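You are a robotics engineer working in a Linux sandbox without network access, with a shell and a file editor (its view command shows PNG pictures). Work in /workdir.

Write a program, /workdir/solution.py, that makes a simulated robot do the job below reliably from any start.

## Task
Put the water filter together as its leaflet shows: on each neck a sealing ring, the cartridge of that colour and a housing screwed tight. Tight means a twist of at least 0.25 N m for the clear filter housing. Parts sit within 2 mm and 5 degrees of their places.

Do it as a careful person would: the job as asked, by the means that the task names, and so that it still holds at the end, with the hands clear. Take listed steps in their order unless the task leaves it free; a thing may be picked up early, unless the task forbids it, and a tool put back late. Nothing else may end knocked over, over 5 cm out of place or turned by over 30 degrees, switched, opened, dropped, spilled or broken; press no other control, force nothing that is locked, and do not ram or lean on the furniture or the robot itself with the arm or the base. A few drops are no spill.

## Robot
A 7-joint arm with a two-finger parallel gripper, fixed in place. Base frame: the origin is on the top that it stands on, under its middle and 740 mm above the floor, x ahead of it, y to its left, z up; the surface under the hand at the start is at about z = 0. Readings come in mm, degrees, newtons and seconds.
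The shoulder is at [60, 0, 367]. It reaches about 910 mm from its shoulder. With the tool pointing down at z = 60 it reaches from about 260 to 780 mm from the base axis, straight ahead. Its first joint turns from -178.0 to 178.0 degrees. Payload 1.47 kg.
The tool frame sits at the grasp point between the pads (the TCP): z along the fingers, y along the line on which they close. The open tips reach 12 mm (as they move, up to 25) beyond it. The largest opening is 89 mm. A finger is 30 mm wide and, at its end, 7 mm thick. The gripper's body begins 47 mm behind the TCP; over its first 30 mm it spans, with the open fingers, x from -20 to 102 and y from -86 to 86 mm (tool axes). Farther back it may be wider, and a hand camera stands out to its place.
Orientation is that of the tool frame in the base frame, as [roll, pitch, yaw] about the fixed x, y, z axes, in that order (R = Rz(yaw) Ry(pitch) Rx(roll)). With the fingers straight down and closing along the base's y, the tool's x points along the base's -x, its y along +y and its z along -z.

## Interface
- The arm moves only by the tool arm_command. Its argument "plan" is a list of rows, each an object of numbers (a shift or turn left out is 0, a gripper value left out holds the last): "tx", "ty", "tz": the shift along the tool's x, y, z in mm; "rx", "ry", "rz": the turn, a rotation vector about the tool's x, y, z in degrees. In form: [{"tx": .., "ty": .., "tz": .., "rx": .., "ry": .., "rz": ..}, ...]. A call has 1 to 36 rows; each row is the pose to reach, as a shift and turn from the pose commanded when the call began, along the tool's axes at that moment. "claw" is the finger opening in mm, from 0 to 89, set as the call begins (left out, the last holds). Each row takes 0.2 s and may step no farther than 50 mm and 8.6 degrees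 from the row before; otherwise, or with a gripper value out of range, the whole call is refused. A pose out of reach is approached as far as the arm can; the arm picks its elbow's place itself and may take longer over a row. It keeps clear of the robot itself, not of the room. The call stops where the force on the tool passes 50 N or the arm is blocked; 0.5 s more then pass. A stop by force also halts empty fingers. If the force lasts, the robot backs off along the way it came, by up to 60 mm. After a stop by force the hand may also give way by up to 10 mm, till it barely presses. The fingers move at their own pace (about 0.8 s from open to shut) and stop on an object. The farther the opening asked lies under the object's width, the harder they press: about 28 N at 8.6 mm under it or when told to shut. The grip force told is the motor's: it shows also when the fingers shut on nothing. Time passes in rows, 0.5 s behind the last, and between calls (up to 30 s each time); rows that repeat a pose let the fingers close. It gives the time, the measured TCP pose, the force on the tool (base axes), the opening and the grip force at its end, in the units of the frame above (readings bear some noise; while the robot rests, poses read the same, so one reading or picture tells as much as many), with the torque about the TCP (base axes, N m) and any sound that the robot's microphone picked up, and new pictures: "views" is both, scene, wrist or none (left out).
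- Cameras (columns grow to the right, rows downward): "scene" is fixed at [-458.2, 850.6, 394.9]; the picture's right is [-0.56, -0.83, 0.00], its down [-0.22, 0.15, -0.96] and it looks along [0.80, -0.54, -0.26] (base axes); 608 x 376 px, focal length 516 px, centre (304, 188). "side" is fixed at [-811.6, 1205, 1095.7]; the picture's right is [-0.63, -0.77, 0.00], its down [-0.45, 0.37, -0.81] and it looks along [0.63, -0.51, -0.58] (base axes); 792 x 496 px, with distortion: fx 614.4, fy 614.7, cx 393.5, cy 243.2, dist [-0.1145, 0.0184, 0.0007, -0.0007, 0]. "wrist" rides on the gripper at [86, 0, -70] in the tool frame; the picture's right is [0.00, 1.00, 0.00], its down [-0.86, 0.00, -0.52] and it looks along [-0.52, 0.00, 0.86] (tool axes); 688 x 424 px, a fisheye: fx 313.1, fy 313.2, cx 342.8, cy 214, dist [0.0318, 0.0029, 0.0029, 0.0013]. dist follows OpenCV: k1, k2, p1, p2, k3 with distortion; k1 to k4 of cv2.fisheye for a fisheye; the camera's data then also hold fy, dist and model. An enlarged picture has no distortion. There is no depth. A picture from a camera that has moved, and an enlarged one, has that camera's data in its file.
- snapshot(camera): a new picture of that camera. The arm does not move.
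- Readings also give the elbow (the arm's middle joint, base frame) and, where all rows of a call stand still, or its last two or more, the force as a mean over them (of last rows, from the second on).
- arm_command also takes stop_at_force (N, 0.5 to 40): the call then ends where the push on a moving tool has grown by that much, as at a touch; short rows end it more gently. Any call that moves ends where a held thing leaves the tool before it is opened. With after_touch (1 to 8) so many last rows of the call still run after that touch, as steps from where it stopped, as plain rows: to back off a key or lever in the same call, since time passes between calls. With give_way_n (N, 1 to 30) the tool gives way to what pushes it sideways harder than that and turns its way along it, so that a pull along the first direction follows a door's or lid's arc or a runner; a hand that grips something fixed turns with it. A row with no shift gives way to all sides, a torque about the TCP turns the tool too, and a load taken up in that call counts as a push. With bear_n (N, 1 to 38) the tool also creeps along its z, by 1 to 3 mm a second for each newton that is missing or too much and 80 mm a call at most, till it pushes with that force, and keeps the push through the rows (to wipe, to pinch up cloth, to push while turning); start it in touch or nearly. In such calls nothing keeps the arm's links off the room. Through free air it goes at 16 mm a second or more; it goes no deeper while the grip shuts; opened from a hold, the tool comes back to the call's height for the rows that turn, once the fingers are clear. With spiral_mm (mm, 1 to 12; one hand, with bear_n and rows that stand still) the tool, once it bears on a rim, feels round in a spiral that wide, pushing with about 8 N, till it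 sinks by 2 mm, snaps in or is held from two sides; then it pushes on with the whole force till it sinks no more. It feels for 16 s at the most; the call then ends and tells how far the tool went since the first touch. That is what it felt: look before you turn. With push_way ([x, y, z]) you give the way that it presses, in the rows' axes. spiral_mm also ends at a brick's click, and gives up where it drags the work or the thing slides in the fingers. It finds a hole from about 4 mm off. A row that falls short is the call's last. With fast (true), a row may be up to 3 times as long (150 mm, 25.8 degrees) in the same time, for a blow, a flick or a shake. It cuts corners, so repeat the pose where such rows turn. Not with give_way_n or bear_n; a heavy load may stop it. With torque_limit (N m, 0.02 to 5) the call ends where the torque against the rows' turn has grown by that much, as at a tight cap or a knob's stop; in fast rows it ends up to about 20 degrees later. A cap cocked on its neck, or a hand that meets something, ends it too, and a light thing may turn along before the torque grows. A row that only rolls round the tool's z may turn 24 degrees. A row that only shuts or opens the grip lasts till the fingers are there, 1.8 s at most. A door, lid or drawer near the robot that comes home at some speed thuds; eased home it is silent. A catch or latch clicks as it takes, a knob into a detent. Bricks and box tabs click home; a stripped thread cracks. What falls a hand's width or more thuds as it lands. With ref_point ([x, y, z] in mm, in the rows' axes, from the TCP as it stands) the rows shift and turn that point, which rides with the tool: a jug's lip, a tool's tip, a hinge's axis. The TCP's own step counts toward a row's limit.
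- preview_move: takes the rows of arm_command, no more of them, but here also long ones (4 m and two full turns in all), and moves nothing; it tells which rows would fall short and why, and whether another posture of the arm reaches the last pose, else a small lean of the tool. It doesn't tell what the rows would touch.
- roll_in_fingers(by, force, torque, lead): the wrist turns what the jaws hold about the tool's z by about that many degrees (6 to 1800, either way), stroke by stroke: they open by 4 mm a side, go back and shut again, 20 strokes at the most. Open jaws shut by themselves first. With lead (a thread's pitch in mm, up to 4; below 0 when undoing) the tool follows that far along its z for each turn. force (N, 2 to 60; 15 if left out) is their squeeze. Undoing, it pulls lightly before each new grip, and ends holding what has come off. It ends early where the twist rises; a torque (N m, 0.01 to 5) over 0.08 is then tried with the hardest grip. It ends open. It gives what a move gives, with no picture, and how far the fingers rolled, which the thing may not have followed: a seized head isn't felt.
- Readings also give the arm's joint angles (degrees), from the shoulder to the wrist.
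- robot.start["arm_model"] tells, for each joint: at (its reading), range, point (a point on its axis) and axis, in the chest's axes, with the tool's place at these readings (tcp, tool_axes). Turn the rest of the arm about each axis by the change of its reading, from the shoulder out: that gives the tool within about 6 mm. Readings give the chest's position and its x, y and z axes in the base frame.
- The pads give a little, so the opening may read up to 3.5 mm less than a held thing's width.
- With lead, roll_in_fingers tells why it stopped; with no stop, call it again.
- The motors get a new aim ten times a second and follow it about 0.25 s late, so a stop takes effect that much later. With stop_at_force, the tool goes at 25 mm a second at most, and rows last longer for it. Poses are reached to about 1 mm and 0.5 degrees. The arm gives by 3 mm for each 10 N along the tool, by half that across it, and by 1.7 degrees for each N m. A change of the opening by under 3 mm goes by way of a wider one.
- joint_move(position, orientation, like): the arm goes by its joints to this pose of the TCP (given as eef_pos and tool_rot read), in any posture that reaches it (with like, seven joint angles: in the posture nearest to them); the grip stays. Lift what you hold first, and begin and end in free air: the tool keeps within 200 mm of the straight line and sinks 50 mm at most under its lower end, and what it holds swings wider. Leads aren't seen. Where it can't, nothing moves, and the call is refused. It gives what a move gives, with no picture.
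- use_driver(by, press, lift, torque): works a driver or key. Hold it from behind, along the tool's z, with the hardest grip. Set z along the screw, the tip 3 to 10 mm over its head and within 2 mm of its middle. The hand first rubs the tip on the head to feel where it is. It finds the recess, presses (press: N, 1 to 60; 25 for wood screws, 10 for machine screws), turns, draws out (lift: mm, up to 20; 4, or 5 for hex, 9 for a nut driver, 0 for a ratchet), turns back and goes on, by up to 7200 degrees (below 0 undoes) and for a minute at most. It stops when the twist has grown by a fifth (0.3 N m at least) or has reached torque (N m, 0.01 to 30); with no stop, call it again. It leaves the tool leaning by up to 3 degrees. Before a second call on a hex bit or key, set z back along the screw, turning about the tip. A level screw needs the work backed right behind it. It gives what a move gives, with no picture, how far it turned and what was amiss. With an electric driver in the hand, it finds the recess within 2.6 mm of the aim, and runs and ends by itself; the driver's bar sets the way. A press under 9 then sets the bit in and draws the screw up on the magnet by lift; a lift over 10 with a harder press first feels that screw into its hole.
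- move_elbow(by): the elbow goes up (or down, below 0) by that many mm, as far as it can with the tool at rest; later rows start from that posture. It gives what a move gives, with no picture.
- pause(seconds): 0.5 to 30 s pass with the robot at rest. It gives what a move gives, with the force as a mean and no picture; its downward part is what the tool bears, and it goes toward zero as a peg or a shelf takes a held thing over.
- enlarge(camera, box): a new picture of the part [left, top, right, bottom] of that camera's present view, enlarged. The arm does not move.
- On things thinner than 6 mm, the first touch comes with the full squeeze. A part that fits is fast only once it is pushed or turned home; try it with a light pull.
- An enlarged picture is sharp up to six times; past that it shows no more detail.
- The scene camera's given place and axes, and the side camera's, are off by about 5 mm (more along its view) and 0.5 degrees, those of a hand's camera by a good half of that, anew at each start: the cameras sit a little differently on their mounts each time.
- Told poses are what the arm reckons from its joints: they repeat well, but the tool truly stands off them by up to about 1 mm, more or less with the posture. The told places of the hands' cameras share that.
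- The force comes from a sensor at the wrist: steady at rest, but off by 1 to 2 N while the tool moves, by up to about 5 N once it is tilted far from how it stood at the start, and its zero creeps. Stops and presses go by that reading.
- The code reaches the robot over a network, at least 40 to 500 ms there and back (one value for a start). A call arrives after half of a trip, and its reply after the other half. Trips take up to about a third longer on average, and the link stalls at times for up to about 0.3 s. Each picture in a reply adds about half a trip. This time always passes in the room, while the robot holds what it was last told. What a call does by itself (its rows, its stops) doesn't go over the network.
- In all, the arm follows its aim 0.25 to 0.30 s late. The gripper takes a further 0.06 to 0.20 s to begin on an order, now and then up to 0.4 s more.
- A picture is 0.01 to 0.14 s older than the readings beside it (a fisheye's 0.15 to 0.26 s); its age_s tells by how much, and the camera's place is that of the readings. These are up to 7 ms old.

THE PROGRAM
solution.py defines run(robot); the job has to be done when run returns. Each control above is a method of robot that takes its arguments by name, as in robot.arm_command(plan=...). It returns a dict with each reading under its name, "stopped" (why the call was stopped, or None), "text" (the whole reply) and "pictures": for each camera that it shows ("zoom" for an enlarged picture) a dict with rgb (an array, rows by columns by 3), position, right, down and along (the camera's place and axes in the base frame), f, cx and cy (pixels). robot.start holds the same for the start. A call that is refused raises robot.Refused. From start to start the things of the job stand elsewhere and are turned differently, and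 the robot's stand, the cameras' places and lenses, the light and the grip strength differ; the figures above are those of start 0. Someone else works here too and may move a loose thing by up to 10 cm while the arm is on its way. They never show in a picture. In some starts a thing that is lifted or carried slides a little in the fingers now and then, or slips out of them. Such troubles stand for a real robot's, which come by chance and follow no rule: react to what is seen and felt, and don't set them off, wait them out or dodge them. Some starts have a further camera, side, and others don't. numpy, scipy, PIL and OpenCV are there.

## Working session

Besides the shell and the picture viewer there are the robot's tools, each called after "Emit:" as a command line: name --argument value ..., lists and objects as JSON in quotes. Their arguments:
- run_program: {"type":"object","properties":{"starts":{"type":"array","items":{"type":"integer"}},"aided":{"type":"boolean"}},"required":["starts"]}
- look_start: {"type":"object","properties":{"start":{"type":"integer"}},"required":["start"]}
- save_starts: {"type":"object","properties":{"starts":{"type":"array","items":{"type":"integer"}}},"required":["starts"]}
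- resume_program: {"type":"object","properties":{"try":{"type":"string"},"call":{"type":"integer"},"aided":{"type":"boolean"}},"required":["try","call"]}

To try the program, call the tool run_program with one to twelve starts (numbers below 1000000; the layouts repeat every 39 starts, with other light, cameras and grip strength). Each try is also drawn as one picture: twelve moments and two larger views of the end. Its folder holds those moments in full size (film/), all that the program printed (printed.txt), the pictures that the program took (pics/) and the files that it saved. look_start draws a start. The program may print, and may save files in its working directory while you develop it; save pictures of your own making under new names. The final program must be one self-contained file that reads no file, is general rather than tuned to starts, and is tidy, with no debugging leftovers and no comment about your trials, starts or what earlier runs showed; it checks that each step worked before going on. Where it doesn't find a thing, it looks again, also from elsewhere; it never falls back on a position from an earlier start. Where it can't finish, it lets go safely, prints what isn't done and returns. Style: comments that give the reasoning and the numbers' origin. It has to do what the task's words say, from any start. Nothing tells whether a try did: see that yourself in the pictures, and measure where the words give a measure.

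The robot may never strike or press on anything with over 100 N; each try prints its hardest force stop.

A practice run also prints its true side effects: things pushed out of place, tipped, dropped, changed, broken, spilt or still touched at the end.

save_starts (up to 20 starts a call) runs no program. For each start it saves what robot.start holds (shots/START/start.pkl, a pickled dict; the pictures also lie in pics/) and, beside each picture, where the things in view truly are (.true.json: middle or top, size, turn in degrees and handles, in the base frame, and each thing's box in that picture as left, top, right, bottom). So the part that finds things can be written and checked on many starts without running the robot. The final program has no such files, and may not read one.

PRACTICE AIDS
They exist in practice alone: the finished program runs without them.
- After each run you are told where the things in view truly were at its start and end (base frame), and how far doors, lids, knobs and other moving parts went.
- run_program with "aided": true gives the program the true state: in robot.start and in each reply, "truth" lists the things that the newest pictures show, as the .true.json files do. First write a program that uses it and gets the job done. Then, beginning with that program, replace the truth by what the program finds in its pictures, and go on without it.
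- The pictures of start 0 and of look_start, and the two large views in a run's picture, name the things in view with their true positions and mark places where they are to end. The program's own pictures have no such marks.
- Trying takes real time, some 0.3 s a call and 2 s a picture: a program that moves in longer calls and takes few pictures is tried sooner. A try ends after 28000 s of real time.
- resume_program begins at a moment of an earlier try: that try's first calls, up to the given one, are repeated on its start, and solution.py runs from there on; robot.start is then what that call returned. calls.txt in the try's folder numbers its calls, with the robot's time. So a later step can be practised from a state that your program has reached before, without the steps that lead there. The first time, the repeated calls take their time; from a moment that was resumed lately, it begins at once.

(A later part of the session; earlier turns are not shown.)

Emit:
run_program --starts '[94,80,90,83,66,48,63,72]'

```text
start 94: the program ran to its end; ended at 1584 s after 920 calls; force stops 0; side effects: none; picture: runs/037_start94/film.png
truly, at the start (base frame, mm): red sealing ring middle [293.0, 32.0, 22.0], turned 45.0 degrees; white filter cartridge middle [177.0, -392.0, 52.0], turned 165.0 degrees; red sealing ring middle [360.0, -35.0, 22.0], turned 45.0 degrees; black filter cartridge middle [215.0, -334.0, 52.0], turned -19.0 degrees; red sealing ring middle [427.0, -102.0, 22.0], turned 45.0 degrees; orange filter cartridge middle [283.0, -224.0, 52.0], turned 174.0 degrees; clear filter housing middle [359.0, 136.0, 63.0], turned -44.0 degrees; clear filter housing middle [212.0, 180.0, 26.0], turned 56.0 degrees; clear filter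 housing middle [537.0, -56.0, 63.0], turned 30.0 degrees; red napkin middle [560.0, 189.0, 15.0], its own corners [[622.0, 182.0, 1.0], [623.0, 106.0, 1.0], [456.0, 153.0, 6.0], [575.0, 319.0, 1.0]], 35% lying open
truly, at the end (base frame, mm): red sealing ring middle [234.0, -71.0, 42.0], turned -87.0 degrees; white filter cartridge middle [234.0, -70.0, 80.0], turned -3.0 degrees; red sealing ring middle [174.0, -131.0, 42.0], turned -45.0 degrees; black filter cartridge middle [174.0, -131.0, 80.0], turned 84.0 degrees; red sealing ring middle [113.0, -190.0, 42.0], turned 151.0 degrees; orange filter cartridge middle [113.0, -190.0, 80.0], turned -35.0 degrees; clear filter housing middle [233.0, -71.0, 95.0], turned 153.0 degrees; clear filter housing middle [173.0, -131.0, 95.0], turned -172.0 degrees; clear filter housing middle [113.0, -191.0, 95.0], turned 55.0 degrees; filter base middle [148.0, -147.0, 79.0], turned -135.0 degrees; green parts board middle [208.0, -187.0, 10.0], turned -135.0 degrees; filter leaflet middle [429.0, -363.0, 133.0], turned -132.0 degrees
Looking again, because the ring slipped out of the fingers
Looking again, because something is in the hand's way at the neck
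The filter is put together.

start 80: the program ran to its end; ended at 1531 s after 833 calls; force stops 0; side effects: none; picture: runs/037_start80/film.png
truly, at the start (base frame, mm): red sealing ring middle [328.0, 68.0, 22.0], turned 45.0 degrees; white filter cartridge middle [247.0, -264.0, 52.0], turned 120.0 degrees; red sealing ring middle [395.0, 1.0, 22.0], turned 45.0 degrees; black filter cartridge middle [206.0, -383.0, 52.0], turned 47.0 degrees; red sealing ring middle [462.0, -67.0, 22.0], turned 45.0 degrees; orange filter cartridge middle [-137.0, -294.0, 40.0], turned -21.0 degrees; clear filter housing middle [335.0, -108.0, 63.0], turned -128.0 degrees; clear filter housing middle [350.0, 162.0, 63.0], turned -162.0 degrees; clear filter housing middle [552.0, -27.0, 63.0], turned 180.0 degrees; filter base middle [186.0, -115.0, 79.0], turned -135.0 degrees; red napkin middle [595.0, 225.0, 15.0], its own corners [[657.0, 217.0, 1.0], [659.0, 142.0, 1.0], [492.0, 189.0, 6.0], [610.0, 355.0, 1.0]], 35% lying open; green parts board middle [243.0, -151.0, 10.0], turned -135.0 degrees
truly, at the end (base frame, mm): red sealing ring middle [264.0, -30.0, 42.0], turned -147.0 degrees; white filter cartridge middle [265.0, -30.0, 80.0], turned 5.0 degrees; red sealing ring middle [206.0, -92.0, 42.0], turned -42.0 degrees; black filter cartridge middle [207.0, -92.0, 80.0], turned -104.0 degrees; red sealing ring middle [148.0, -154.0, 42.0], turned 171.0 degrees; orange filter cartridge middle [148.0, -154.0, 80.0], turned 28.0 degrees; clear filter housing middle [265.0, -30.0, 95.0], turned 11.0 degrees; clear filter housing middle [207.0, -92.0, 95.0], turned 23.0 degrees; clear filter housing middle [148.0, -154.0, 95.0],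 turned -98.0 degrees; filter base middle [182.0, -109.0, 79.0], turned -133.0 degrees; green parts board middle [243.0, -151.0, 10.0], turned -135.0 degrees; filter leaflet middle [422.0, -374.0, 133.0], turned -135.0 degrees
Looking again, because the ring slipped out of the fingers
The filter is put together.

start 90: the program ran to its end; ended at 1410 s after 685 calls; force stops 0; side effects: none; picture: runs/037_start90/film.png
truly, at the start (base frame, mm): red sealing ring middle [293.0, 32.0, 22.0], turned 45.0 degrees; white filter cartridge middle [172.0, -343.0, 52.0], turned -85.0 degrees; red sealing ring middle [360.0, -35.0, 22.0], turned 45.0 degrees; black filter cartridge middle [-38.0, -377.0, 52.0], turned -146.0 degrees; red sealing ring middle [427.0, -102.0, 22.0], turned 45.0 degrees; orange filter cartridge middle [105.0, -462.0, 52.0], turned 69.0 degrees; clear filter housing middle [483.0, -36.0, 63.0], turned 75.0 degrees; clear filter housing middle [390.0, 61.0, 63.0], turned -141.0 degrees; clear filter housing middle [310.0, 181.0, 51.0], turned -15.0 degrees; red napkin middle [560.0, 189.0, 15.0], its own corners [[622.0, 182.0, 1.0], [623.0, 106.0, 1.0], [456.0, 153.0, 6.0], [575.0, 319.0, 1.0]], 35% lying open
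truly, at the end (base frame, mm): red sealing ring middle [240.0, -76.0, 42.0], turned -32.0 degrees; white filter cartridge middle [240.0, -76.0, 80.0], turned 106.0 degrees; red sealing ring middle [178.0, -135.0, 42.0], turned -2.0 degrees; black filter cartridge middle [178.0, -135.0, 80.0], turned -162.0 degrees; red sealing ring middle [117.0, -194.0, 42.0], turned 119.0 degrees; orange filter cartridge middle [117.0, -194.0, 80.0], turned -12.0 degrees; clear filter housing middle [178.0, -135.0, 95.0], turned 67.0 degrees; clear filter housing middle [240.0, -76.0, 95.0], turned -131.0 degrees; clear filter housing middle [117.0, -194.0, 95.0], turned 170.0 degrees; filter base middle [153.0, -151.0, 79.0], turned -136.0 degrees; green parts board middle [208.0, -187.0, 10.0], turned -135.0 degrees; filter leaflet middle [368.0, -406.0, 133.0], turned -136.0 degrees
The filter is put together.

start 83: the program ran to its end; ended at 1320 s after 651 calls; force stops 0; side effects: none; picture: runs/037_start83/film.png
truly, at the start (base frame, mm): red sealing ring middle [530.0, -184.0, 22.0], turned 0.0 degrees; white filter cartridge middle [72.0, -486.0, 16.0], turned 0.0 degrees; red sealing ring middle [530.0, -279.0, 22.0], turned 0.0 degrees; black filter cartridge middle [278.0, -331.0, 52.0], turned -85.0 degrees; red sealing ring middle [530.0, -374.0, 22.0], turned 0.0 degrees; orange filter cartridge middle [346.0, -356.0, 52.0], turned 126.0 degrees; clear filter housing middle [610.0, -197.0, 63.0], turned -37.0 degrees; clear filter housing middle [644.0, -279.0, 63.0], turned 159.0 degrees; clear filter housing middle [752.0, -460.0, 25.0], turned -123.0 degrees; filter leaflet middle [374.0, -556.0, 133.0], turned -176.0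 degrees; green parts board middle [315.0, -279.0, 10.0], turned -180.0 degrees; filter base middle [300.0, -213.0, 79.0], turned -180.0 degrees
truly, at the end (base frame, mm): red sealing ring middle [415.0, -218.0, 42.0], turned 180.0 degrees; white filter cartridge middle [415.0, -219.0, 80.0], turned 119.0 degrees; red sealing ring middle [330.0, -218.0, 42.0], turned -123.0 degrees; black filter cartridge middle [330.0, -218.0, 80.0], turned 77.0 degrees; red sealing ring middle [245.0, -218.0, 42.0], turned 166.0 degrees; orange filter cartridge middle [245.0, -219.0, 80.0], turned -48.0 degrees; clear filter housing middle [415.0, -219.0, 95.0], turned 109.0 degrees; clear filter housing middle [330.0, -219.0, 95.0], turned -46.0 degrees; clear filter housing middle [245.0, -218.0, 95.0], turned 11.0 degrees; filter base middle [300.0, -213.0, 79.0], turned 180.0 degrees; green parts board middle [315.0, -279.0, 10.0], turned 180.0 degrees; filter leaflet middle [374.0, -556.0, 133.0], turned -176.0 degrees
Looking again, because the ring does not go onto its neck
Looking again, because the fingers missed the ring
The filter is put together.

start 66: the program ran to its end; ended at 1814 s after 1065 calls; force stops 0; side effects: none; picture: runs/037_start66/film.png
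truly, at the start (base frame, mm): red sealing ring middle [280.0, -184.0, 22.0], turned 0.0 degrees; white filter cartridge middle [69.0, -309.0, 52.0], turned -17.0 degrees; red sealing ring middle [280.0, -279.0, 22.0], turned 0.0 degrees; black filter cartridge middle [-47.0, -385.0, 52.0], turned 88.0 degrees; red sealing ring middle [280.0, -374.0, 22.0], turned 0.0 degrees; orange filter cartridge middle [45.0, -404.0, 52.0], turned -105.0 degrees; clear filter housing middle [178.0, -339.0, 63.0], turned -71.0 degrees; clear filter housing middle [380.0, -279.0, 63.0], turned 0.0 degrees; clear filter housing middle [449.0, -520.0, 25.0], turned -164.0 degrees; red napkin middle [580.0, -262.0, 15.0], its own corners [[618.0, -311.0, 1.0], [566.0, -365.0, 1.0], [481.0, -214.0, 6.0], [682.0, -180.0, 1.0]], 35% lying open
truly, at the end (base frame, mm): red sealing ring middle [166.0, -209.0, 42.0], turned 47.0 degrees; white filter cartridge middle [167.0, -208.0, 80.0], turned 149.0 degrees; red sealing ring middle [82.0, -212.0, 42.0], turned 153.0 degrees; black filter cartridge middle [82.0, -212.0, 80.0], turned -89.0 degrees; red sealing ring middle [-3.0, -216.0, 42.0], turned -117.0 degrees; orange filter cartridge middle [-3.0, -216.0, 80.0], turned -175.0 degrees; clear filter housing middle [167.0, -208.0, 95.0], turned -21.0 degrees; clear filter housing middle [82.0, -212.0, 95.0], turned 140.0 degrees; clear filter housing middle [-3.0, -216.0, 95.0], turned -94.0 degrees; filter base middle [52.0, -207.0, 79.0], turned -177.0 degrees; green parts board middle [65.0, -279.0, 10.0], turned 180.0 degrees; filter leaflet middle [27.0, -565.0, 133.0], turned 179.0 degrees
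Looking again, because the housing is no longer where it was
Looking again, because the housing is no longer where it was
Looking again, because the housing is no longer where it was
Looking again, because the housing is no longer where it was
Looking again, because the housing is no longer where it was
The filter is put together.

start 48: the program ran to its end; ended at 979 s after 413 calls; force stops 0; side effects: none; picture: runs/037_start48/film.png
truly, at the start (base frame, mm): red sealing ring middle [530.0, -184.0, 22.0], turned 0.0 degrees; white filter cartridge middle [117.0, -399.0, 52.0], turned 98.0 degrees; red sealing ring middle [530.0, -279.0, 22.0], turned 0.0 degrees; black filter cartridge middle [-51.0, -296.0, 52.0], turned -53.0 degrees; red sealing ring middle [530.0, -374.0, 22.0], turned 0.0 degrees; orange filter cartridge middle [301.0, -332.0, 52.0], turned 76.0 degrees; clear filter housing middle [654.0, -521.0, 26.0], turned 8.0 degrees; clear filter housing middle [652.0, -297.0, 63.0], turned 168.0 degrees; clear filter housing middle [461.0, -310.0, 63.0], turned 0.0 degrees; filter base middle [300.0, -213.0, 79.0], turned -180.0 degrees
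truly, at the end (base frame, mm): red sealing ring middle [415.0, -219.0, 42.0], turned -180.0 degrees; white filter cartridge middle [416.0, -219.0, 80.0], turned -45.0 degrees; red sealing ring middle [330.0, -219.0, 42.0], turned -180.0 degrees; black filter cartridge middle [330.0, -219.0, 80.0], turned 103.0 degrees; red sealing ring middle [245.0, -218.0, 42.0], turned 179.0 degrees; orange filter cartridge middle [245.0, -219.0, 80.0], turned -95.0 degrees; clear filter housing middle [245.0, -219.0, 95.0], turned -131.0 degrees; clear filter housing middle [330.0, -219.0, 95.0], turned -58.0 degrees; clear filter housing middle [415.0, -219.0, 95.0], turned 160.0 degrees; filter base middle [301.0, -213.0, 79.0], turned 180.0 degrees; green parts board middle [315.0, -279.0, 10.0], turned 180.0 degrees; filter leaflet middle [298.0, -558.0, 133.0], turned 176.0 degrees
The filter is put together.

start 63: the program ran to its end; ended at 1264 s after 638 calls; force stops 0; side effects: none; picture: runs/037_start63/film.png
truly, at the start (base frame, mm): red sealing ring middle [399.0, 139.0, 22.0], turned 45.0 degrees; white filter cartridge middle [54.0, -415.0, 16.0], turned 142.0 degrees; red sealing ring middle [466.0, 71.0, 22.0], turned 45.0 degrees; black filter cartridge middle [325.0, -137.0, 52.0], turned 86.0 degrees; red sealing ring middle [533.0, 4.0, 22.0], turned 45.0 degrees; orange filter cartridge middle [250.0, -285.0, 52.0], turned -93.0 degrees; clear filter housing middle [428.0, 209.0, 63.0], turned 135.0 degrees; clear filter housing middle [327.0, 201.0, 51.0], turned -84.0 degrees; clear filter housing middle [684.0, 31.0, 51.0], turned 33.0 degrees; filter base middle [257.0, -44.0, 79.0], turned -135.0 degrees; green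 parts board middle [314.0, -81.0, 10.0], turned -135.0 degrees
truly, at the end (base frame, mm): red sealing ring middle [342.0, 33.0, 42.0], turned -153.0 degrees; white filter cartridge middle [343.0, 32.0, 80.0], turned 12.0 degrees; red sealing ring middle [282.0, -28.0, 42.0], turned -113.0 degrees; black filter cartridge middle [282.0, -28.0, 80.0], turned -22.0 degrees; red sealing ring middle [222.0, -87.0, 42.0], turned -59.0 degrees; orange filter cartridge middle [223.0, -88.0, 80.0], turned 128.0 degrees; clear filter housing middle [283.0, -28.0, 95.0], turned -142.0 degrees; clear filter housing middle [343.0, 32.0, 95.0], turned 46.0 degrees; clear filter housing middle [223.0, -88.0, 95.0], turned 146.0 degrees; filter base middle [257.0, -44.0, 79.0], turned -135.0 degrees; green parts board middle [314.0, -81.0, 10.0], turned -135.0 degrees; filter leaflet middle [536.0, -259.0, 133.0], turned -137.0 degrees
The filter is put together.

start 72: the program ran to its end; ended at 957 s after 467 calls; force stops 0; side effects: none; picture: runs/037_start72/film.png
truly, at the start (base frame, mm): red sealing ring middle [530.0, -184.0, 22.0], turned 0.0 degrees; white filter cartridge middle [67.0, -295.0, 52.0], turned 103.0 degrees; red sealing ring middle [530.0, -279.0, 22.0], turned 0.0 degrees; black filter cartridge middle [247.0, -392.0, 52.0], turned 83.0 degrees; red sealing ring middle [530.0, -374.0, 22.0], turned 0.0 degrees; orange filter cartridge middle [-86.0, -228.0, 40.0], turned 122.0 degrees; clear filter housing middle [566.0, -93.0, 51.0], turned 117.0 degrees; clear filter housing middle [460.0, -314.0, 63.0], turned 102.0 degrees; clear filter housing middle [663.0, -533.0, 25.0], turned 178.0 degrees; filter base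 middle [300.0, -213.0, 79.0], turned -180.0 degrees; green parts board middle [315.0, -279.0, 10.0], turned -180.0 degrees
truly, at the end (base frame, mm): red sealing ring middle [415.0, -219.0, 42.0], turned 179.0 degrees; white filter cartridge middle [415.0, -220.0, 80.0], turned -139.0 degrees; red sealing ring middle [329.0, -219.0, 42.0], turned -177.0 degrees; black filter cartridge middle [330.0, -219.0, 80.0], turned -168.0 degrees; red sealing ring middle [245.0, -219.0, 42.0], turned 180.0 degrees; orange filter cartridge middle [244.0, -219.0, 80.0], turned -161.0 degrees; clear filter housing middle [329.0, -219.0, 95.0], turned -102.0 degrees; clear filter housing middle [414.0, -219.0, 95.0], turned -89.0 degrees; clear filter housing middle [244.0, -219.0, 95.0], turned -56.0 degrees; filter base middle [300.0, -213.0, 79.0], turned 180.0 degrees; green parts board middle [315.0, -279.0, 10.0], turned 180.0 degrees; filter leaflet middle [260.0, -560.0, 133.0], turned 178.0 degrees
The filter is put together.
```

```bash
cd /workdir; cat off/a.txt off/b.txt | grep -c . ; grep -h "FAIL\|Trace\|short [1-9]" off/a.txt off/b.txt | cut -c1-300; for s in 94 80 90 83 66 48 63 72; do tail -1 runs/037_start$s/log.txt | cut -c1-60; done; grep -B9 "no longer where" runs/037_start66/log.txt | grep -v "joint_move\|pic \|!fit" | cut -c1-200 | head -60
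```

```text
29
 808  1584 3318 end ((ring, white, housing), (ring, black, h
 683  1530 3071 end ((ring, white, housing), (ring, black, h
 569  1410 2864 end ((ring, white, housing), (ring, black, h
 651  1320 2202 end ((ring, white, housing), (ring, black, h
 985  1814 3475 end ((ring, white, housing), (ring, black, h
 413   979 1712 end ((ring, white, housing), (ring, black, h
 571  1264 2354 end ((ring, white, housing), (ring, black, h
 461   957 1746 end ((ring, white, housing), (ring, black, h
 547  1051 2069   measure_part (housing@[ 167.5 -366.8   38.2]/[-50.  28.  -3.], 0.81)
 547  1051 2069  >take (housing@[ 167.5 -366.8   38.2]/[-50.  28.  -3.])
 547  1051 2069   travel  -> None | P[ 172.9 -361.1  162.2]/y-118.6/l0 w62.5 F [-0.2 -0.4 -0.2] J [-74.   1.   2. 148.  -0.  32.  46.] None
 547  1051 2069  take  -> False
 547  1051 2069  >take (housing@[ 167.5 -366.8   38.2]/[-50.  28.  -3.])
 549  1058 2076   travel  -> P[ 107.9 -332.8   83.1]/y150.3/l48 | P[ 107.8 -333.    83. ]/y149.8/l48 w62.5 F [ 0.  -0.4  0.1] J [-87.  18. -16. 155. 100.  50.  12.] None
 550  1058 2078   fit_part  -> (housing@[ 168.  -365.2   38.3]/[-50.  27.  -3.], 0.50)
 550  1058 2078  !take Trouble('the housing is no longer where it was')
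--
 597  1116 2169   measure_part (housing@[ 167.1 -366.9   38.1]/[-50.  28.  -3.], 0.80)
 597  1116 2169  >take (housing@[ 167.1 -366.9   38.1]/[-50.  28.  -3.])
 598  1120 2172   claw (62.00) -> None | P[ 162.6 -363.   159.2]/y-28.5/l0 w62.0 F [ 0.  -0.3 -0.5] J [-101.    1.   27.  148.   -2.   31.  -44.] None
 598  1120 2172   travel  -> None | P[ 162.6 -363.   159.2]/y-28.5/l0 w62.0 F [ 0.  -0.3 -0.5] J [-101.    1.   27.  148.   -2.   31.  -44.] None
 598  1120 2172  take  -> False
 598  1120 2172  >take (housing@[ 167.1 -366.9   38.1]/[-50.  28.  -3.])
 600  1126 2178   travel  -> P[ 107.6 -332.9   83. ]/y150.3/l48 | P[ 107.7 -332.6   82.9]/y150.1/l48 w62.0 F [-0.1 -0.5 -0.2] J [-112.   17.    8.  155.   98.   44.   11.] None
 601  1126 2181   fit_part  -> (housing@[ 167.4 -364.9   38.2]/[-50.  27.  -3.], 0.46)
 601  1126 2181  !take Trouble('the housing is no longer where it was')
--
 677  1225 2329   measure_part (housing@[ 167.4 -366.9   38.1]/[-50.  28.  -3.], 0.80)
 677  1225 2329  >take (housing@[ 167.4 -366.9   38.1]/[-50.  28.  -3.])
 678  1228 2332   claw (62.00) -> None | P[ 162.  -363.4  159.8]/y-28.7/l0 w62.0 F [-0.2 -0.2 -0.2] J [-100.    1.   25.  148.   -1.   31.  -45.] None
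 678  1228 2333   travel  -> None | P[ 162.  -363.4  159.8]/y-28.7/l0 w62.0 F [-0.2 -0.2 -0.2] J [-100.    1.   25.  148.   -1.   31.  -45.] None
 678  1228 2333  take  -> False
 678  1228 2333  >take (housing@[ 167.4 -366.9   38.1]/[-50.  28.  -3.])
 680  1235 2340   travel  -> P[ 107.9 -332.8   83. ]/y150.2/l48 | P[ 107.6 -332.9   82.5]/y150.4/l48 w62.0 F [ 0.  -0.5  0.5] J [-111.   17.    7.  155.   98.   44.   10.] None
 681  1235 2342   fit_part  -> (housing@[ 167.4 -364.8   38.2]/[-50.  27.  -3.], 0.48)
 681  1235 2342  !take Trouble('the housing is no longer where it was')
--
 747  1323 2492   measure_part (housing@[ 167.3 -366.8   38.3]/[-50.  28.  -3.], 0.81)
 747  1323 2492  >take (housing@[ 167.3 -366.8   38.3]/[-50.  28.  -3.])
 748  1327 2496   claw (62.00) -> None | P[ 171.7 -359.6  160.2]/y-118.3/l0 w62.0 F [ 0.  -0.3 -0.1] J [-83.   1.  10. 148.  -0.  31.  46.] None
 748  1327 2496   travel  -> None | P[ 171.7 -359.6  160.2]/y-118.3/l0 w62.0 F [ 0.  -0.3 -0.1] J [-83.   1.  10. 148.  -0.  31.  46.] None
 748  1327 2496  take  -> False
 748  1327 2496  >take (housing@[ 167.3 -366.8   38.3]/[-50.  28.  -3.])
 750  1332 2501   travel  -> P[ 107.6 -332.8   83.1]/y150.3/l48 | P[ 107.9 -332.6   83.4]/y150.5/l48 w62.0 F [ 0.  -0.4  0.3] J [-93.  17. -10. 155.  99.  49.  12.] None
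 751  1332 2503   fit_part  -> (housing@[ 167.3 -364.8   38.3]/[-50.  27.  -3.], 0.47)
 751  1332 2503  !take Trouble('the housing is no longer where it was')
--
 817  1421 2653   measure_part (housing@[ 167.1 -366.8   38.2]/[-50.  28.  -3.], 0.81)
 817  1421 2653  >take (housing@[ 167.1 -366.8   38.2]/[-50.  28.  -3.])
 818  1425 2656   claw (62.00) -> None | P[ 171.7 -360.1  158.2]/y-118.4/l0 w62.0 F [ 0.  -0.3 -0.3] J [-83.   1.  10. 148.  -0.  31.  46.] None
 818  1425 2656   travel  -> None | P[ 171.7 -360.1  158.2]/y-118.4/l0 w62.0 F [ 0.  -0.3 -0.3] J [-83.   1.  10. 148.  -0.  31.  46.] None
 818  1425 2656  take  -> False
 818  1425 2656  >take (housing@[ 167.1 -366.8   38.2]/[-50.  28.  -3.])
 820  1430 2661   travel  -> P[ 107.5 -332.8   83.1]/y150.3/l48 | P[ 106.9 -333.    83.2]/y150.3/l48 w62.0 F [ 0.2 -0.3  0. ] J [-93.  17. -10. 155. 100.  49.  11.] None
 821  1430 2663   fit_part  -> (housing@[ 167.  -364.5   38.3]/[-50.  27.  -3.], 0.49)
 821  1430 2663  !take Trouble('the housing is no longer where it was')
```

```bash
cd /workdir; grep -B22 -A8 "!place" runs/037_start83/log.txt | grep -v "joint_move\|pic " | cut -c1-200 | head -50; echo ......; grep -B12 -A3 "!take" runs/037_start83/log.txt | grep -v "joint_move\|pic " | cut -c1-200; echo ......; grep -B16 -A2 "!screw_tight\|!press_home" runs/037_start94/log.txt | grep -v "pic " | cut -c1-200
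```

```text
  87   130  243    fit_part  -> (ring@[ 328.7 -217.7   80.2]/[-0. -4. 57.], 0.33)
  87   130  243    fit_part  -> (ring@[ 328.7 -215.6   79.6]/[  0. -13.  56.], 0.40)
  87   130  243    fit_part  -> (ring@[ 328.7 -220.4   80.8]/[ 0.  9. 57.], 0.28)
  87   130  243    fit_part  -> (ring@[ 328.8 -215.5   75.7]/[  0. -20.  54.], 0.43)
  87   130  243    fit_part  -> (ring@[ 328.8 -220.6   78.8]/[ 0. 20. 54.], 0.37)
  87   130  244    fit_part  -> (ring@[ 328.6 -220.5   73.3]/[-0. -8. 57.], 0.27)
  87   130  244    fit_part  -> (ring@[ 328.5 -217.4   73.3]/[ -0. -18.  54.], 0.39)
  87   130  244    fit_part  -> (ring@[ 328.8 -222.6   72.9]/[ 0. 12. 56.], 0.32)
  87   130  244    fit_part  -> (ring@[ 328.9 -215.6   71.1]/[  0. -26.  51.], 0.37)
  87   130  244    fit_part  -> (ring@[ 328.8 -223.7   72. ]/[ 0. 18. 54.], 0.36)
  87   130  244    fit_part  -> (ring@[ 328.8 -224.7   84.3]/[-0.  4. 57.], 0.74)
  87   130  244    fit_part  -> (ring@[ 328.9 -223.9   84.7]/[ 0.  2. 57.], 0.64)
  87   130  244    fit_part  -> (ring@[ 328.6 -225.5   83.6]/[-0.  6. 57.], 0.82)
  87   130  244    held ring@[  0.7 -21.9  23.2]/[  4.   1. -57.] => ring@[ -6.2 -21.9  16.8]/[ 10.   0. -56.]
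  87   130  244    fit_base  -> (P[ 329.2 -218.9    0. ]/y179.9/l0, 0.99)
  90   133  253    fit_part  -> (ring@[ 328.5 -218.4   77.8]/[ 0.  1. 57.], 0.82)
  90   133  253    held ring@[ -6.2 -21.9  16.8]/[ 10.   0. -56.] => ring@[ -6. -22.  17.]/[ 11.   0. -56.]
  90   133  253    fit_base  -> (P[ 329.  -218.6    0. ]/y180.0/l0, 0.99)
  93   136  260   feel (P[ 350.9 -216.    71.9]/y89.9/l11) -> True | P[ 351.2 -217.1   84.5]/y89.9/l11 w5.1 F [-0.1 -0.2  1. ] J [ -87.   22.   43.  144.  -15.   28. -122.] stopped in row 5: the force
  95   139  266   feel (P[ 350.9 -216.    71.9]/y89.9/l11) -> True | P[ 350.5 -215.4   84.5]/y89.9/l11 w5.1 F [-0.1  0.1  1.2] J [ -87.   22.   43.  145.  -15.   28. -122.] stopped in row 2: the force
  97   141  273   feel (P[ 350.9 -216.    71.9]/y89.9/l11) -> True | P[ 351.  -215.9   84.3]/y89.8/l11 w5.1 F [0.2 0.5 1.3] J [ -87.   22.   42.  144.  -16.   28. -121.] stopped in row 2: the force on
  98   142  275  !place Trouble('the ring does not go onto its neck')
  98   142  275 !fit Trouble('the ring does not go onto its neck')
  98   142  275 >let_go ()
  98   142  275  >set_down ()
 100   146  283   travel  -> P[433.1 -25.9  44.7]/y120.0/l0 | P[433.6 -26.1  45.5]/y119.8/l0 w5.1 F [0.  0.6 1. ] J [-39.  28.  27. 144. -47.  16. -89.] None
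 101   146  286   fit_part  -> (ring@[417.6 -42.9  25.9]/[-5.  9. 56.], 0.90)
 101   146  286   held ring@[ -6. -22.  17.]/[ 11.   0. -56.] => ring@[ -6.7 -22.3  19.5]/[ 10.   0. -56.]
 104   150  293   feel (P[433.1 -25.1  21. ]/y119.9/l0) -> True | P[433.6 -25.3  31.3]/y119.8/l0 w5.1 F [0.1 0.1 0.9] J [-36.  30.  23. 142. -50.  14. -86.] stopped in row 6: the force on the tool cha
......
 146   212  392   travel  -> P[414.4 -41.1 127.4]/y-52.4/l0 | P[414.2 -41.2 127.4]/y-52.4/l0 w89.0 F [-0.2  0.4  0.6] J [-55.   5.  46. 152. -10.  24.  53.] None
 147   212  396   measure_part (ring@[418.4 -48.1   2.4]/[-0.  0. 57.], 1.00)
 147   212  396  >take (ring@[418.4 -48.1   2.4]/[-0.  0. 57.])
 148   215  398   claw (24.00) -> None | P[414.1 -41.3 127.4]/y-52.4/l0 w23.7 F [-0.5  0.4  0.4] J [-55.   5.  46. 152.  -9.  24.  53.] None
 150   219  402   travel  -> P[397.1 -48.1  75.4]/y-90.0/l0 | P[397.1 -48.1  75.6]/y-90.1/l0 w23.7 F [-0.2  0.7  0.6] J [-49.  17.  33. 153. -36.  16. 108.] None
 151   219  404   fit_part  -> (ring@[418.3 -48.1   2.4]/[-0.  0. 57.], 1.00)
 153   225  410   feel (P[397.  -48.2  24.4]/y-90.0/l0) -> True | P[397.7 -48.4  25.1]/y-90.0/l0 w23.7 F [-0.3  0.6  0.8] J [-34.  28.  15. 148. -52.   9. 121.] stopped in row 19: the force on the too
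 155   228  414   claw (0.00) -> None | P[397.6 -48.3  25. ]/y-90.0/l0 w0.0 F [-0.1  0.7  0.7] J [-34.  28.  15. 148. -52.   9. 121.] None
 156   229  415   claw (24.00) -> None | P[397.7 -48.3  25.1]/y-90.0/l0 w24.0 F [-0.3  0.9  0.7] J [-34.  28.  15. 148. -52.   9. 121.] None
 156   229  415  !take Trouble('the fingers missed the ring')
 156   229  415 !fit Trouble('the fingers missed the ring')
 156   229  415 >let_go ()
 158   231  417 >survey ()
......
 217   307  603    claw (24.00) -> None | P[ 187.  -150.2   82.8]/y-134.7/l5 w24.0 F [ 0.3  0.3 -0.4] J [-112.   23.   72.  161.  123.  -20.  -31.] None
 219   309  605   release  -> ring@[ 173.3 -133.1   61. ]/[ 0.  0. 57.]
 219   309  605  place  -> ring@[ 173.3 -133.1   61. ]/[ 0.  0. 57.]
 219   309  605  >sits_home (ring@[ 173.3 -133.1   61. ]/[ 0.  0. 57.], 1)
 220   309  607   fit_part  -> (ring@[ 173.9 -132.7   46.2]/[-2.  1. 57.], 0.68)
 220   309  607  sits_home  -> False
 220   309  607  >examine (ring@[ 173.3 -133.1   61. ]/[ 0.  0. 57.])
 222   312  610   travel  -> P[ 171.3 -158.2  183.4]/y-94.6/l15 | P[ 172.1 -157.9  183.4]/y-94.5/l15 w24.0 F [0.2 0.5 0.4] J [-140.   56.   99.  150.  132.  -62.  -86.] None
 225   316  616   travel  -> P[ 197.1 -141.6  183.4]/y-19.6/l15 | P[ 197.4 -141.6  183.5]/y-19.8/l15 w24.0 F [ 0.2  0.5 -0.5] J [-112.   63.   96.  151.  122.  -78. -128.] None
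 226   316  622   measure_part (ring@[ 174.1 -134.2   49.7]/[-14.  -3.  56.], 0.84)
 226   316  622  >press_home (ring@[ 174.1 -134.2   49.7]/[-14.  -3.  56.], 1)
 227   319  625   claw (46.00) -> None | P[ 197.4 -141.7  183.4]/y-19.8/l15 w46.0 F [-0.1  0.6 -0.4] J [-112.   63.   96.  151.  122.  -78. -128.] None
 227   319  626   travel  -> None | P[ 197.4 -141.7  183.4]/y-19.8/l15 w46.0 F [-0.1  0.6 -0.4] J [-112.   63.   96.  151.  122.  -78. -128.] None
 227   319  626  !press_home Trouble("something is in the hand's way at the neck")
 227   319  626 !fit Trouble("something is in the hand's way at the neck")
 227   319  626 >let_go ()
```

```bash
cd /workdir; grep -v "joint_move\|pic \|find_leaf\|find_nap\|find_base" runs/037_start94/log.txt | awk '$1>=227 && $1<=330' | grep -v "^ *[0-9]* *[0-9]* *[0-9]*  travel  -> P" | cut -c1-190 | head -40; echo ....; grep -n "housing@\[ *1[67][0-9]" runs/037_start66/log.txt | cut -c1-220 | head -8; grep -n "SOUND" runs/037_*/log.txt | cut -c1-150
```

```text
 227   319  625   claw (46.00) -> None | P[ 197.4 -141.7  183.4]/y-19.8/l15 w46.0 F [-0.1  0.6 -0.4] J [-112.   63.   96.  151.  122.  -78. -128.] None
 227   319  626   travel  -> None | P[ 197.4 -141.7  183.4]/y-19.8/l15 w46.0 F [-0.1  0.6 -0.4] J [-112.   63.   96.  151.  122.  -78. -128.] None
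 227   319  626  !press_home Trouble("something is in the hand's way at the neck")
 227   319  626 !fit Trouble("something is in the hand's way at the neck")
 227   319  626 >let_go ()
 229   322  628 >survey ()
 232   327  634  claw (89.00) -> None | P[422.6 194.  313.5]/y28.2/l5 w88.4 F [ 0.3  0.2 -0.4] J [ -30.   45.   90.  106.  130.  -76. -136.] None
 269   373  723  fit_base  -> (P[ 175.9 -133.1    0. ]/y-134.9/l0, 0.93)
 269   373  725  find_parts  -> ((ring@[ 427.1 -103.5   20.7]/[-1.  2. 57.], 0.87), (ring@[237.6 -75.4  40.9]/[-4.  3. 57.], 0.64), (ring@[ 176.5 -134.7   47.1]/[-15.  -4.  55.], 0.57))
 269   373  726  find_parts  -> ((housing@[212.3 180.7  19.7]/[-45.  35.  -9.], 0.86), (housing@[359.3 134.5  58.1]/[-0.  1. 57.], 0.76), (housing@[536.6 -57.1  60.8]/[-0. -1. 57.], 0.74))
 269   373  726  find_parts  -> ((white@[ 178.3 -391.9   56.6]/[-1.  1. 57.], 0.82))
 269   373  726  find_parts  -> ((black@[ 215.7 -334.6   58.1]/[ 2. -0. 57.], 0.80))
 269   373  727  find_parts  -> ((orange@[ 283.6 -224.2   51.7]/[-1. -0. 57.], 0.85))
 269   373  727 >fit (ring, 1)
 269   373  727  >examine (ring@[ 176.5 -134.7   47.1]/[-15.  -4.  55.])
 271   382  735   travel  -> P[ 172.4 -190.5  158.8]/y-94.1/l30 | P[ 172.4 -191.2  159. ]/y-94.3/l30 w88.4 F [0.7 1.  0.6] J [-48.  -6. -23. 155.  11.  59.  16.] None
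 274   386  743   travel  -> P[ 201.6 -136.5  169.5]/y-4.1/l15 | P[ 201.1 -136.5  169.6]/y-4.1/l15 w88.4 F [-0.3  0.2 -0.3] J [-30. -29.  -8. 171. -15.  52. -21.] None
 275   386  748   measure_part (ring@[ 175.8 -133.4   49.3]/[-14.  -3.  55.], 0.79)
 275   386  748  >press_home (ring@[ 175.8 -133.4   49.3]/[-14.  -3.  55.], 1)
 276   390  752   claw (46.00) -> None | P[ 201.1 -136.6  169.5]/y-4.1/l15 w45.5 F [ 0.   0.1 -0.3] J [-30. -29.  -8. 171. -15.  52. -21.] None
 283   401  767   travel  -> P[ 175.9 -133.1  117.8]/y178.1/l0 | P[ 175.9 -133.4  117.8]/y178.0/l0 w45.5 F [-0.4  0.2 -0.3] J [ 53. -47. -83. 169. 106. -50.  41.] None
 284   405  772   feel (P[ 175.9 -133.1   67.8]/y178.1/l0) -> False | P[ 176.3 -133.8   68.1]/y178.0/l0 w45.5 F [-0.2 -0.1 -0.1] J [  68.  -42. -103.  172.   86.  -42.   58.] None
 285   409  785   push_down (10.00) -> None | P[ 176.7 -133.5   67.3]/y178.0/l0 w46.4 F [-0.6  0.2  9.2] J [  69.  -42. -103.  172.   86.  -41.   58.] None
 287   411  789  >sits_home (ring@[ 175.8 -133.4   49.3]/[-14.  -3.  55.], 1)
 288   411  792   fit_part  -> (ring@[ 176.1 -133.    43.2]/[ 1.  1. 57.], 0.76)
 288   411  792  sits_home  -> True
 288   411  792 >fit (ring, 2)
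 288   411  792  >examine (ring@[ 427.1 -103.5   20.7]/[-1.  2. 57.])
 295   419  801   travel  -> P[422.  -98.3 145.4]/y-45.7/l0 | P[421.6 -99.1 145.5]/y-45.4/l0 w45.5 F [-0.3 -0.2 -0.4] J [ -3.   3. -12. 149.   1.  28.  29.] None
 298   422  807   travel  -> P[ 420.7 -107.1  145.4]/y29.3/l0 | P[ 420.8 -107.   145.9]/y29.4/l0 w45.5 F [0.  0.2 0.1] J [ -6.   3. -10. 148.   1.  29. -47.] None
 299   422  809   measure_part (ring@[ 427.3 -101.2   22.6]/[-0.  0. 57.], 1.00)
 299   422  809  >take (ring@[ 427.3 -101.2   22.6]/[-0.  0. 57.])
 300   424  811   claw (24.00) -> None | P[ 420.8 -107.   146. ]/y29.3/l0 w23.5 F [-0.2  0.1 -0.1] J [ -6.   3. -10. 148.   1.  29. -47.] None
 302   427  814   travel  -> P[ 412.2 -116.3   95.6]/y-45.0/l0 | P[ 411.9 -116.2   95.6]/y-45.0/l0 w23.5 F [ 0.  -0.1 -0.1] J [ -6.  12. -11. 149.   7.  19.  21.] None
 303   427  817   fit_part  -> (ring@[ 427.2 -100.8   22.7]/[-0.  0. 57.], 1.00)
 305   433  824   feel (P[ 412.1 -115.8   44.7]/y-45.0/l0) -> True | P[ 412.4 -115.4   46. ]/y-45.0/l0 w23.5 F [-0.4  0.3  0.4] J [-10.  23.  -6. 147.  13.  10.  17.] stopped in row 19: the 
 307   435  830   claw (0.00) -> None | P[ 412.5 -115.5   45.9]/y-45.0/l0 w11.2 F [-0.2  0.   0. ] J [-10.  23.  -6. 147.  13.  10.  17.] None
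 307   435  830  take  -> True
 307   435  830  >place (2)
 316   454  887   travel  -> P[ 134.3 -203.9  101. ]/y60.1/l0 | P[ 134.2 -203.7  101.6]/y60.2/l0 w11.2 F [-0.2 -0.3 -0.4] J [-132.   26.   77.  158.  122.  -30.  119.] None
....
46:  52    57  111  find_parts  -> ((housing@[ 452.  -522.3   23.4]/[ 15. -55.  -3.], 0.87), (housing@[ 382.  -278.4   57.1]/[-1.  1. 57.], 0.77), (housing@[ 178.5 -339.3   59.5]/[-2. -0. 57.], 0.75))
346: 300   427  883  >examine (housing@[ 178.5 -339.3   59.5]/[-2. -0. 57.])
355: 312   441  904   measure_part (housing@[ 178.6 -339.5   62.7]/[-0.  0. 57.], 0.97)
356: 312   441  905  >take (housing@[ 178.6 -339.5   62.7]/[-0.  0. 57.])
360: 316   445  910   fit_part  -> (housing@[ 178.4 -339.6   62.7]/[-0.  0. 57.], 0.95)
370: 326   464  951    fit_part  -> (housing@[ 166.7 -218.   184.8]/[-0.  0. 57.], 0.97)
376: 332   473  967   release  -> housing@[ 166.1 -219.4  100.7]/[-0.  0. 57.]
377: 332   473  967  place  -> housing@[ 166.1 -219.4  100.7]/[-0.  0. 57.]
```

View /workdir/runs/037_start66/film.png

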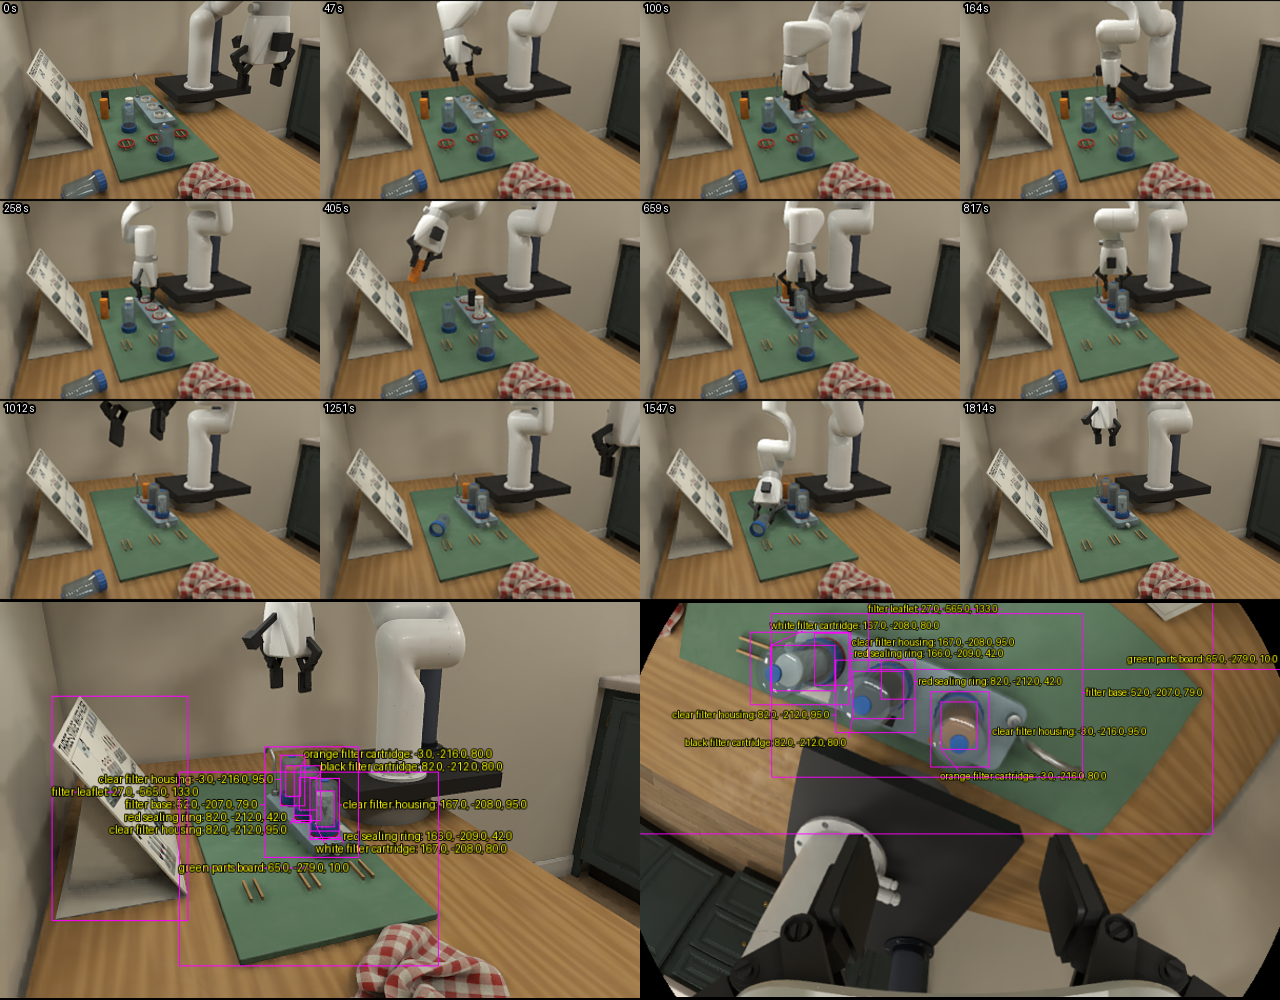

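```bash
cd /workdir; grep -h -B1 "!take Trouble('the .* no longer" runs/0[23]*/log.txt | grep fit_part | cut -c1-120; echo; echo "last-look qualities:"; for f in runs/03[2347]*/log.txt; do awk '/>take/{t=1} t&&/fit_part/{print $NF, $6; t=0}' $f; done | sed 's/)//; s/(//; s/@.*//' | sort -n | head -24 | tr '\n' ';'; echo; echo "measure_part:"; grep -h "measure_part" runs/03[2347]*/log.txt | awk '{print $NF, $5}' | sed 's/)//; s/(//; s/@.*//' | sort -n | head -16 | tr '\n' ';'; echo; echo "fit_base:"; grep -h "fit_base" runs/03[2347]*/log.txt | awk '{print $NF}' | sed 's/)//' | sort -n | head -16 | tr '\n' ' '; echo; grep -h "^ *[0-9]* *[0-9]* *[0-9]* !fit\|!survey" runs/03[2347]*/log.txt | cut -c17-110 | sort | uniq -c | sort -rn; grep -c "travel  -> None" runs/037*/log.txt
```

```text
 120   191  296   fit_part  -> (white@[  71.  -485.1   15.3]/[  0. -57.  -0.], 0.06)
 214   422  584   fit_part  -> (housing@[576.3 -97.4  50.4]/[ 0.  0. 57.], 0.05)
 550  1058 2078   fit_part  -> (housing@[ 168.  -365.2   38.3]/[-50.  27.  -3.], 0.50)
 601  1126 2181   fit_part  -> (housing@[ 167.4 -364.9   38.2]/[-50.  27.  -3.], 0.46)
 681  1235 2342   fit_part  -> (housing@[ 167.4 -364.8   38.2]/[-50.  27.  -3.], 0.48)
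 751  1332 2503   fit_part  -> (housing@[ 167.3 -364.8   38.3]/[-50.  27.  -3.], 0.47)
 821  1430 2663   fit_part  -> (housing@[ 167.  -364.5   38.3]/[-50.  27.  -3.], 0.49)

last-look qualities:
0.05 housing;0.06 white;0.46 housing;0.47 housing;0.48 housing;0.49 housing;0.50 housing;0.51 housing;0.62 housing;0.64 housing;0.72 housing;0.73 housing;0.77 housing;0.80 housing;0.81 housing;0.83 housing;0.85 housing;0.85 housing;0.86 housing;0.88 housing;0.89 housing;0.89 housing;0.92 housing;0.93 housing;
measure_part:
0.60 ring;0.75 ring;0.79 housing;0.79 ring;0.80 housing;0.80 housing;0.81 housing;0.81 housing;0.81 housing;0.81 white;0.82 housing;0.82 housing;0.82 ring;0.83 housing;0.83 ring;0.83 ring;
fit_base:
0.68 0.70 0.73 0.78 0.78 0.79 0.79 0.80 0.81 0.81 0.81 0.82 0.82 0.83 0.83 0.84 
      6 !survey Trouble('the arm did not arrive: it fell short')
      6 !fit Trouble('the housing is no longer where it was')
      3 !fit Trouble('the white cartridge slipped out of the fingers')
      3 !fit Trouble('the ring slipped out of the fingers')
      3 !fit Trouble('the ring has turned in the fingers')
      1 !fit Trouble('there is no way to grip the white cartridge')
      1 !fit Trouble('the white cartridge is no longer where it was')
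      1 !fit Trouble('the ring is not where it was seen')
      1 !fit Trouble('the ring has shifted in the fingers')
      1 !fit Trouble('the ring does not sit home')
      1 !fit Trouble('the ring does not go onto its neck')
      1 !fit Trouble('the fingers missed the ring')
      1 !fit Trouble('the fingers met something on the way to the ring')
      1 !fit Trouble('the black cartridge slipped out of the fingers')
      1 !fit Trouble('the arm did not arrive: it fell short')
      1 !fit Trouble("something is in the hand's way at the neck")
runs/037_start48/log.txt:2
runs/037_start63/log.txt:1
runs/037_start66/log.txt:7
runs/037_start72/log.txt:2
runs/037_start80/log.txt:0
runs/037_start83/log.txt:4
runs/037_start90/log.txt:0
runs/037_start94/log.txt:2
```

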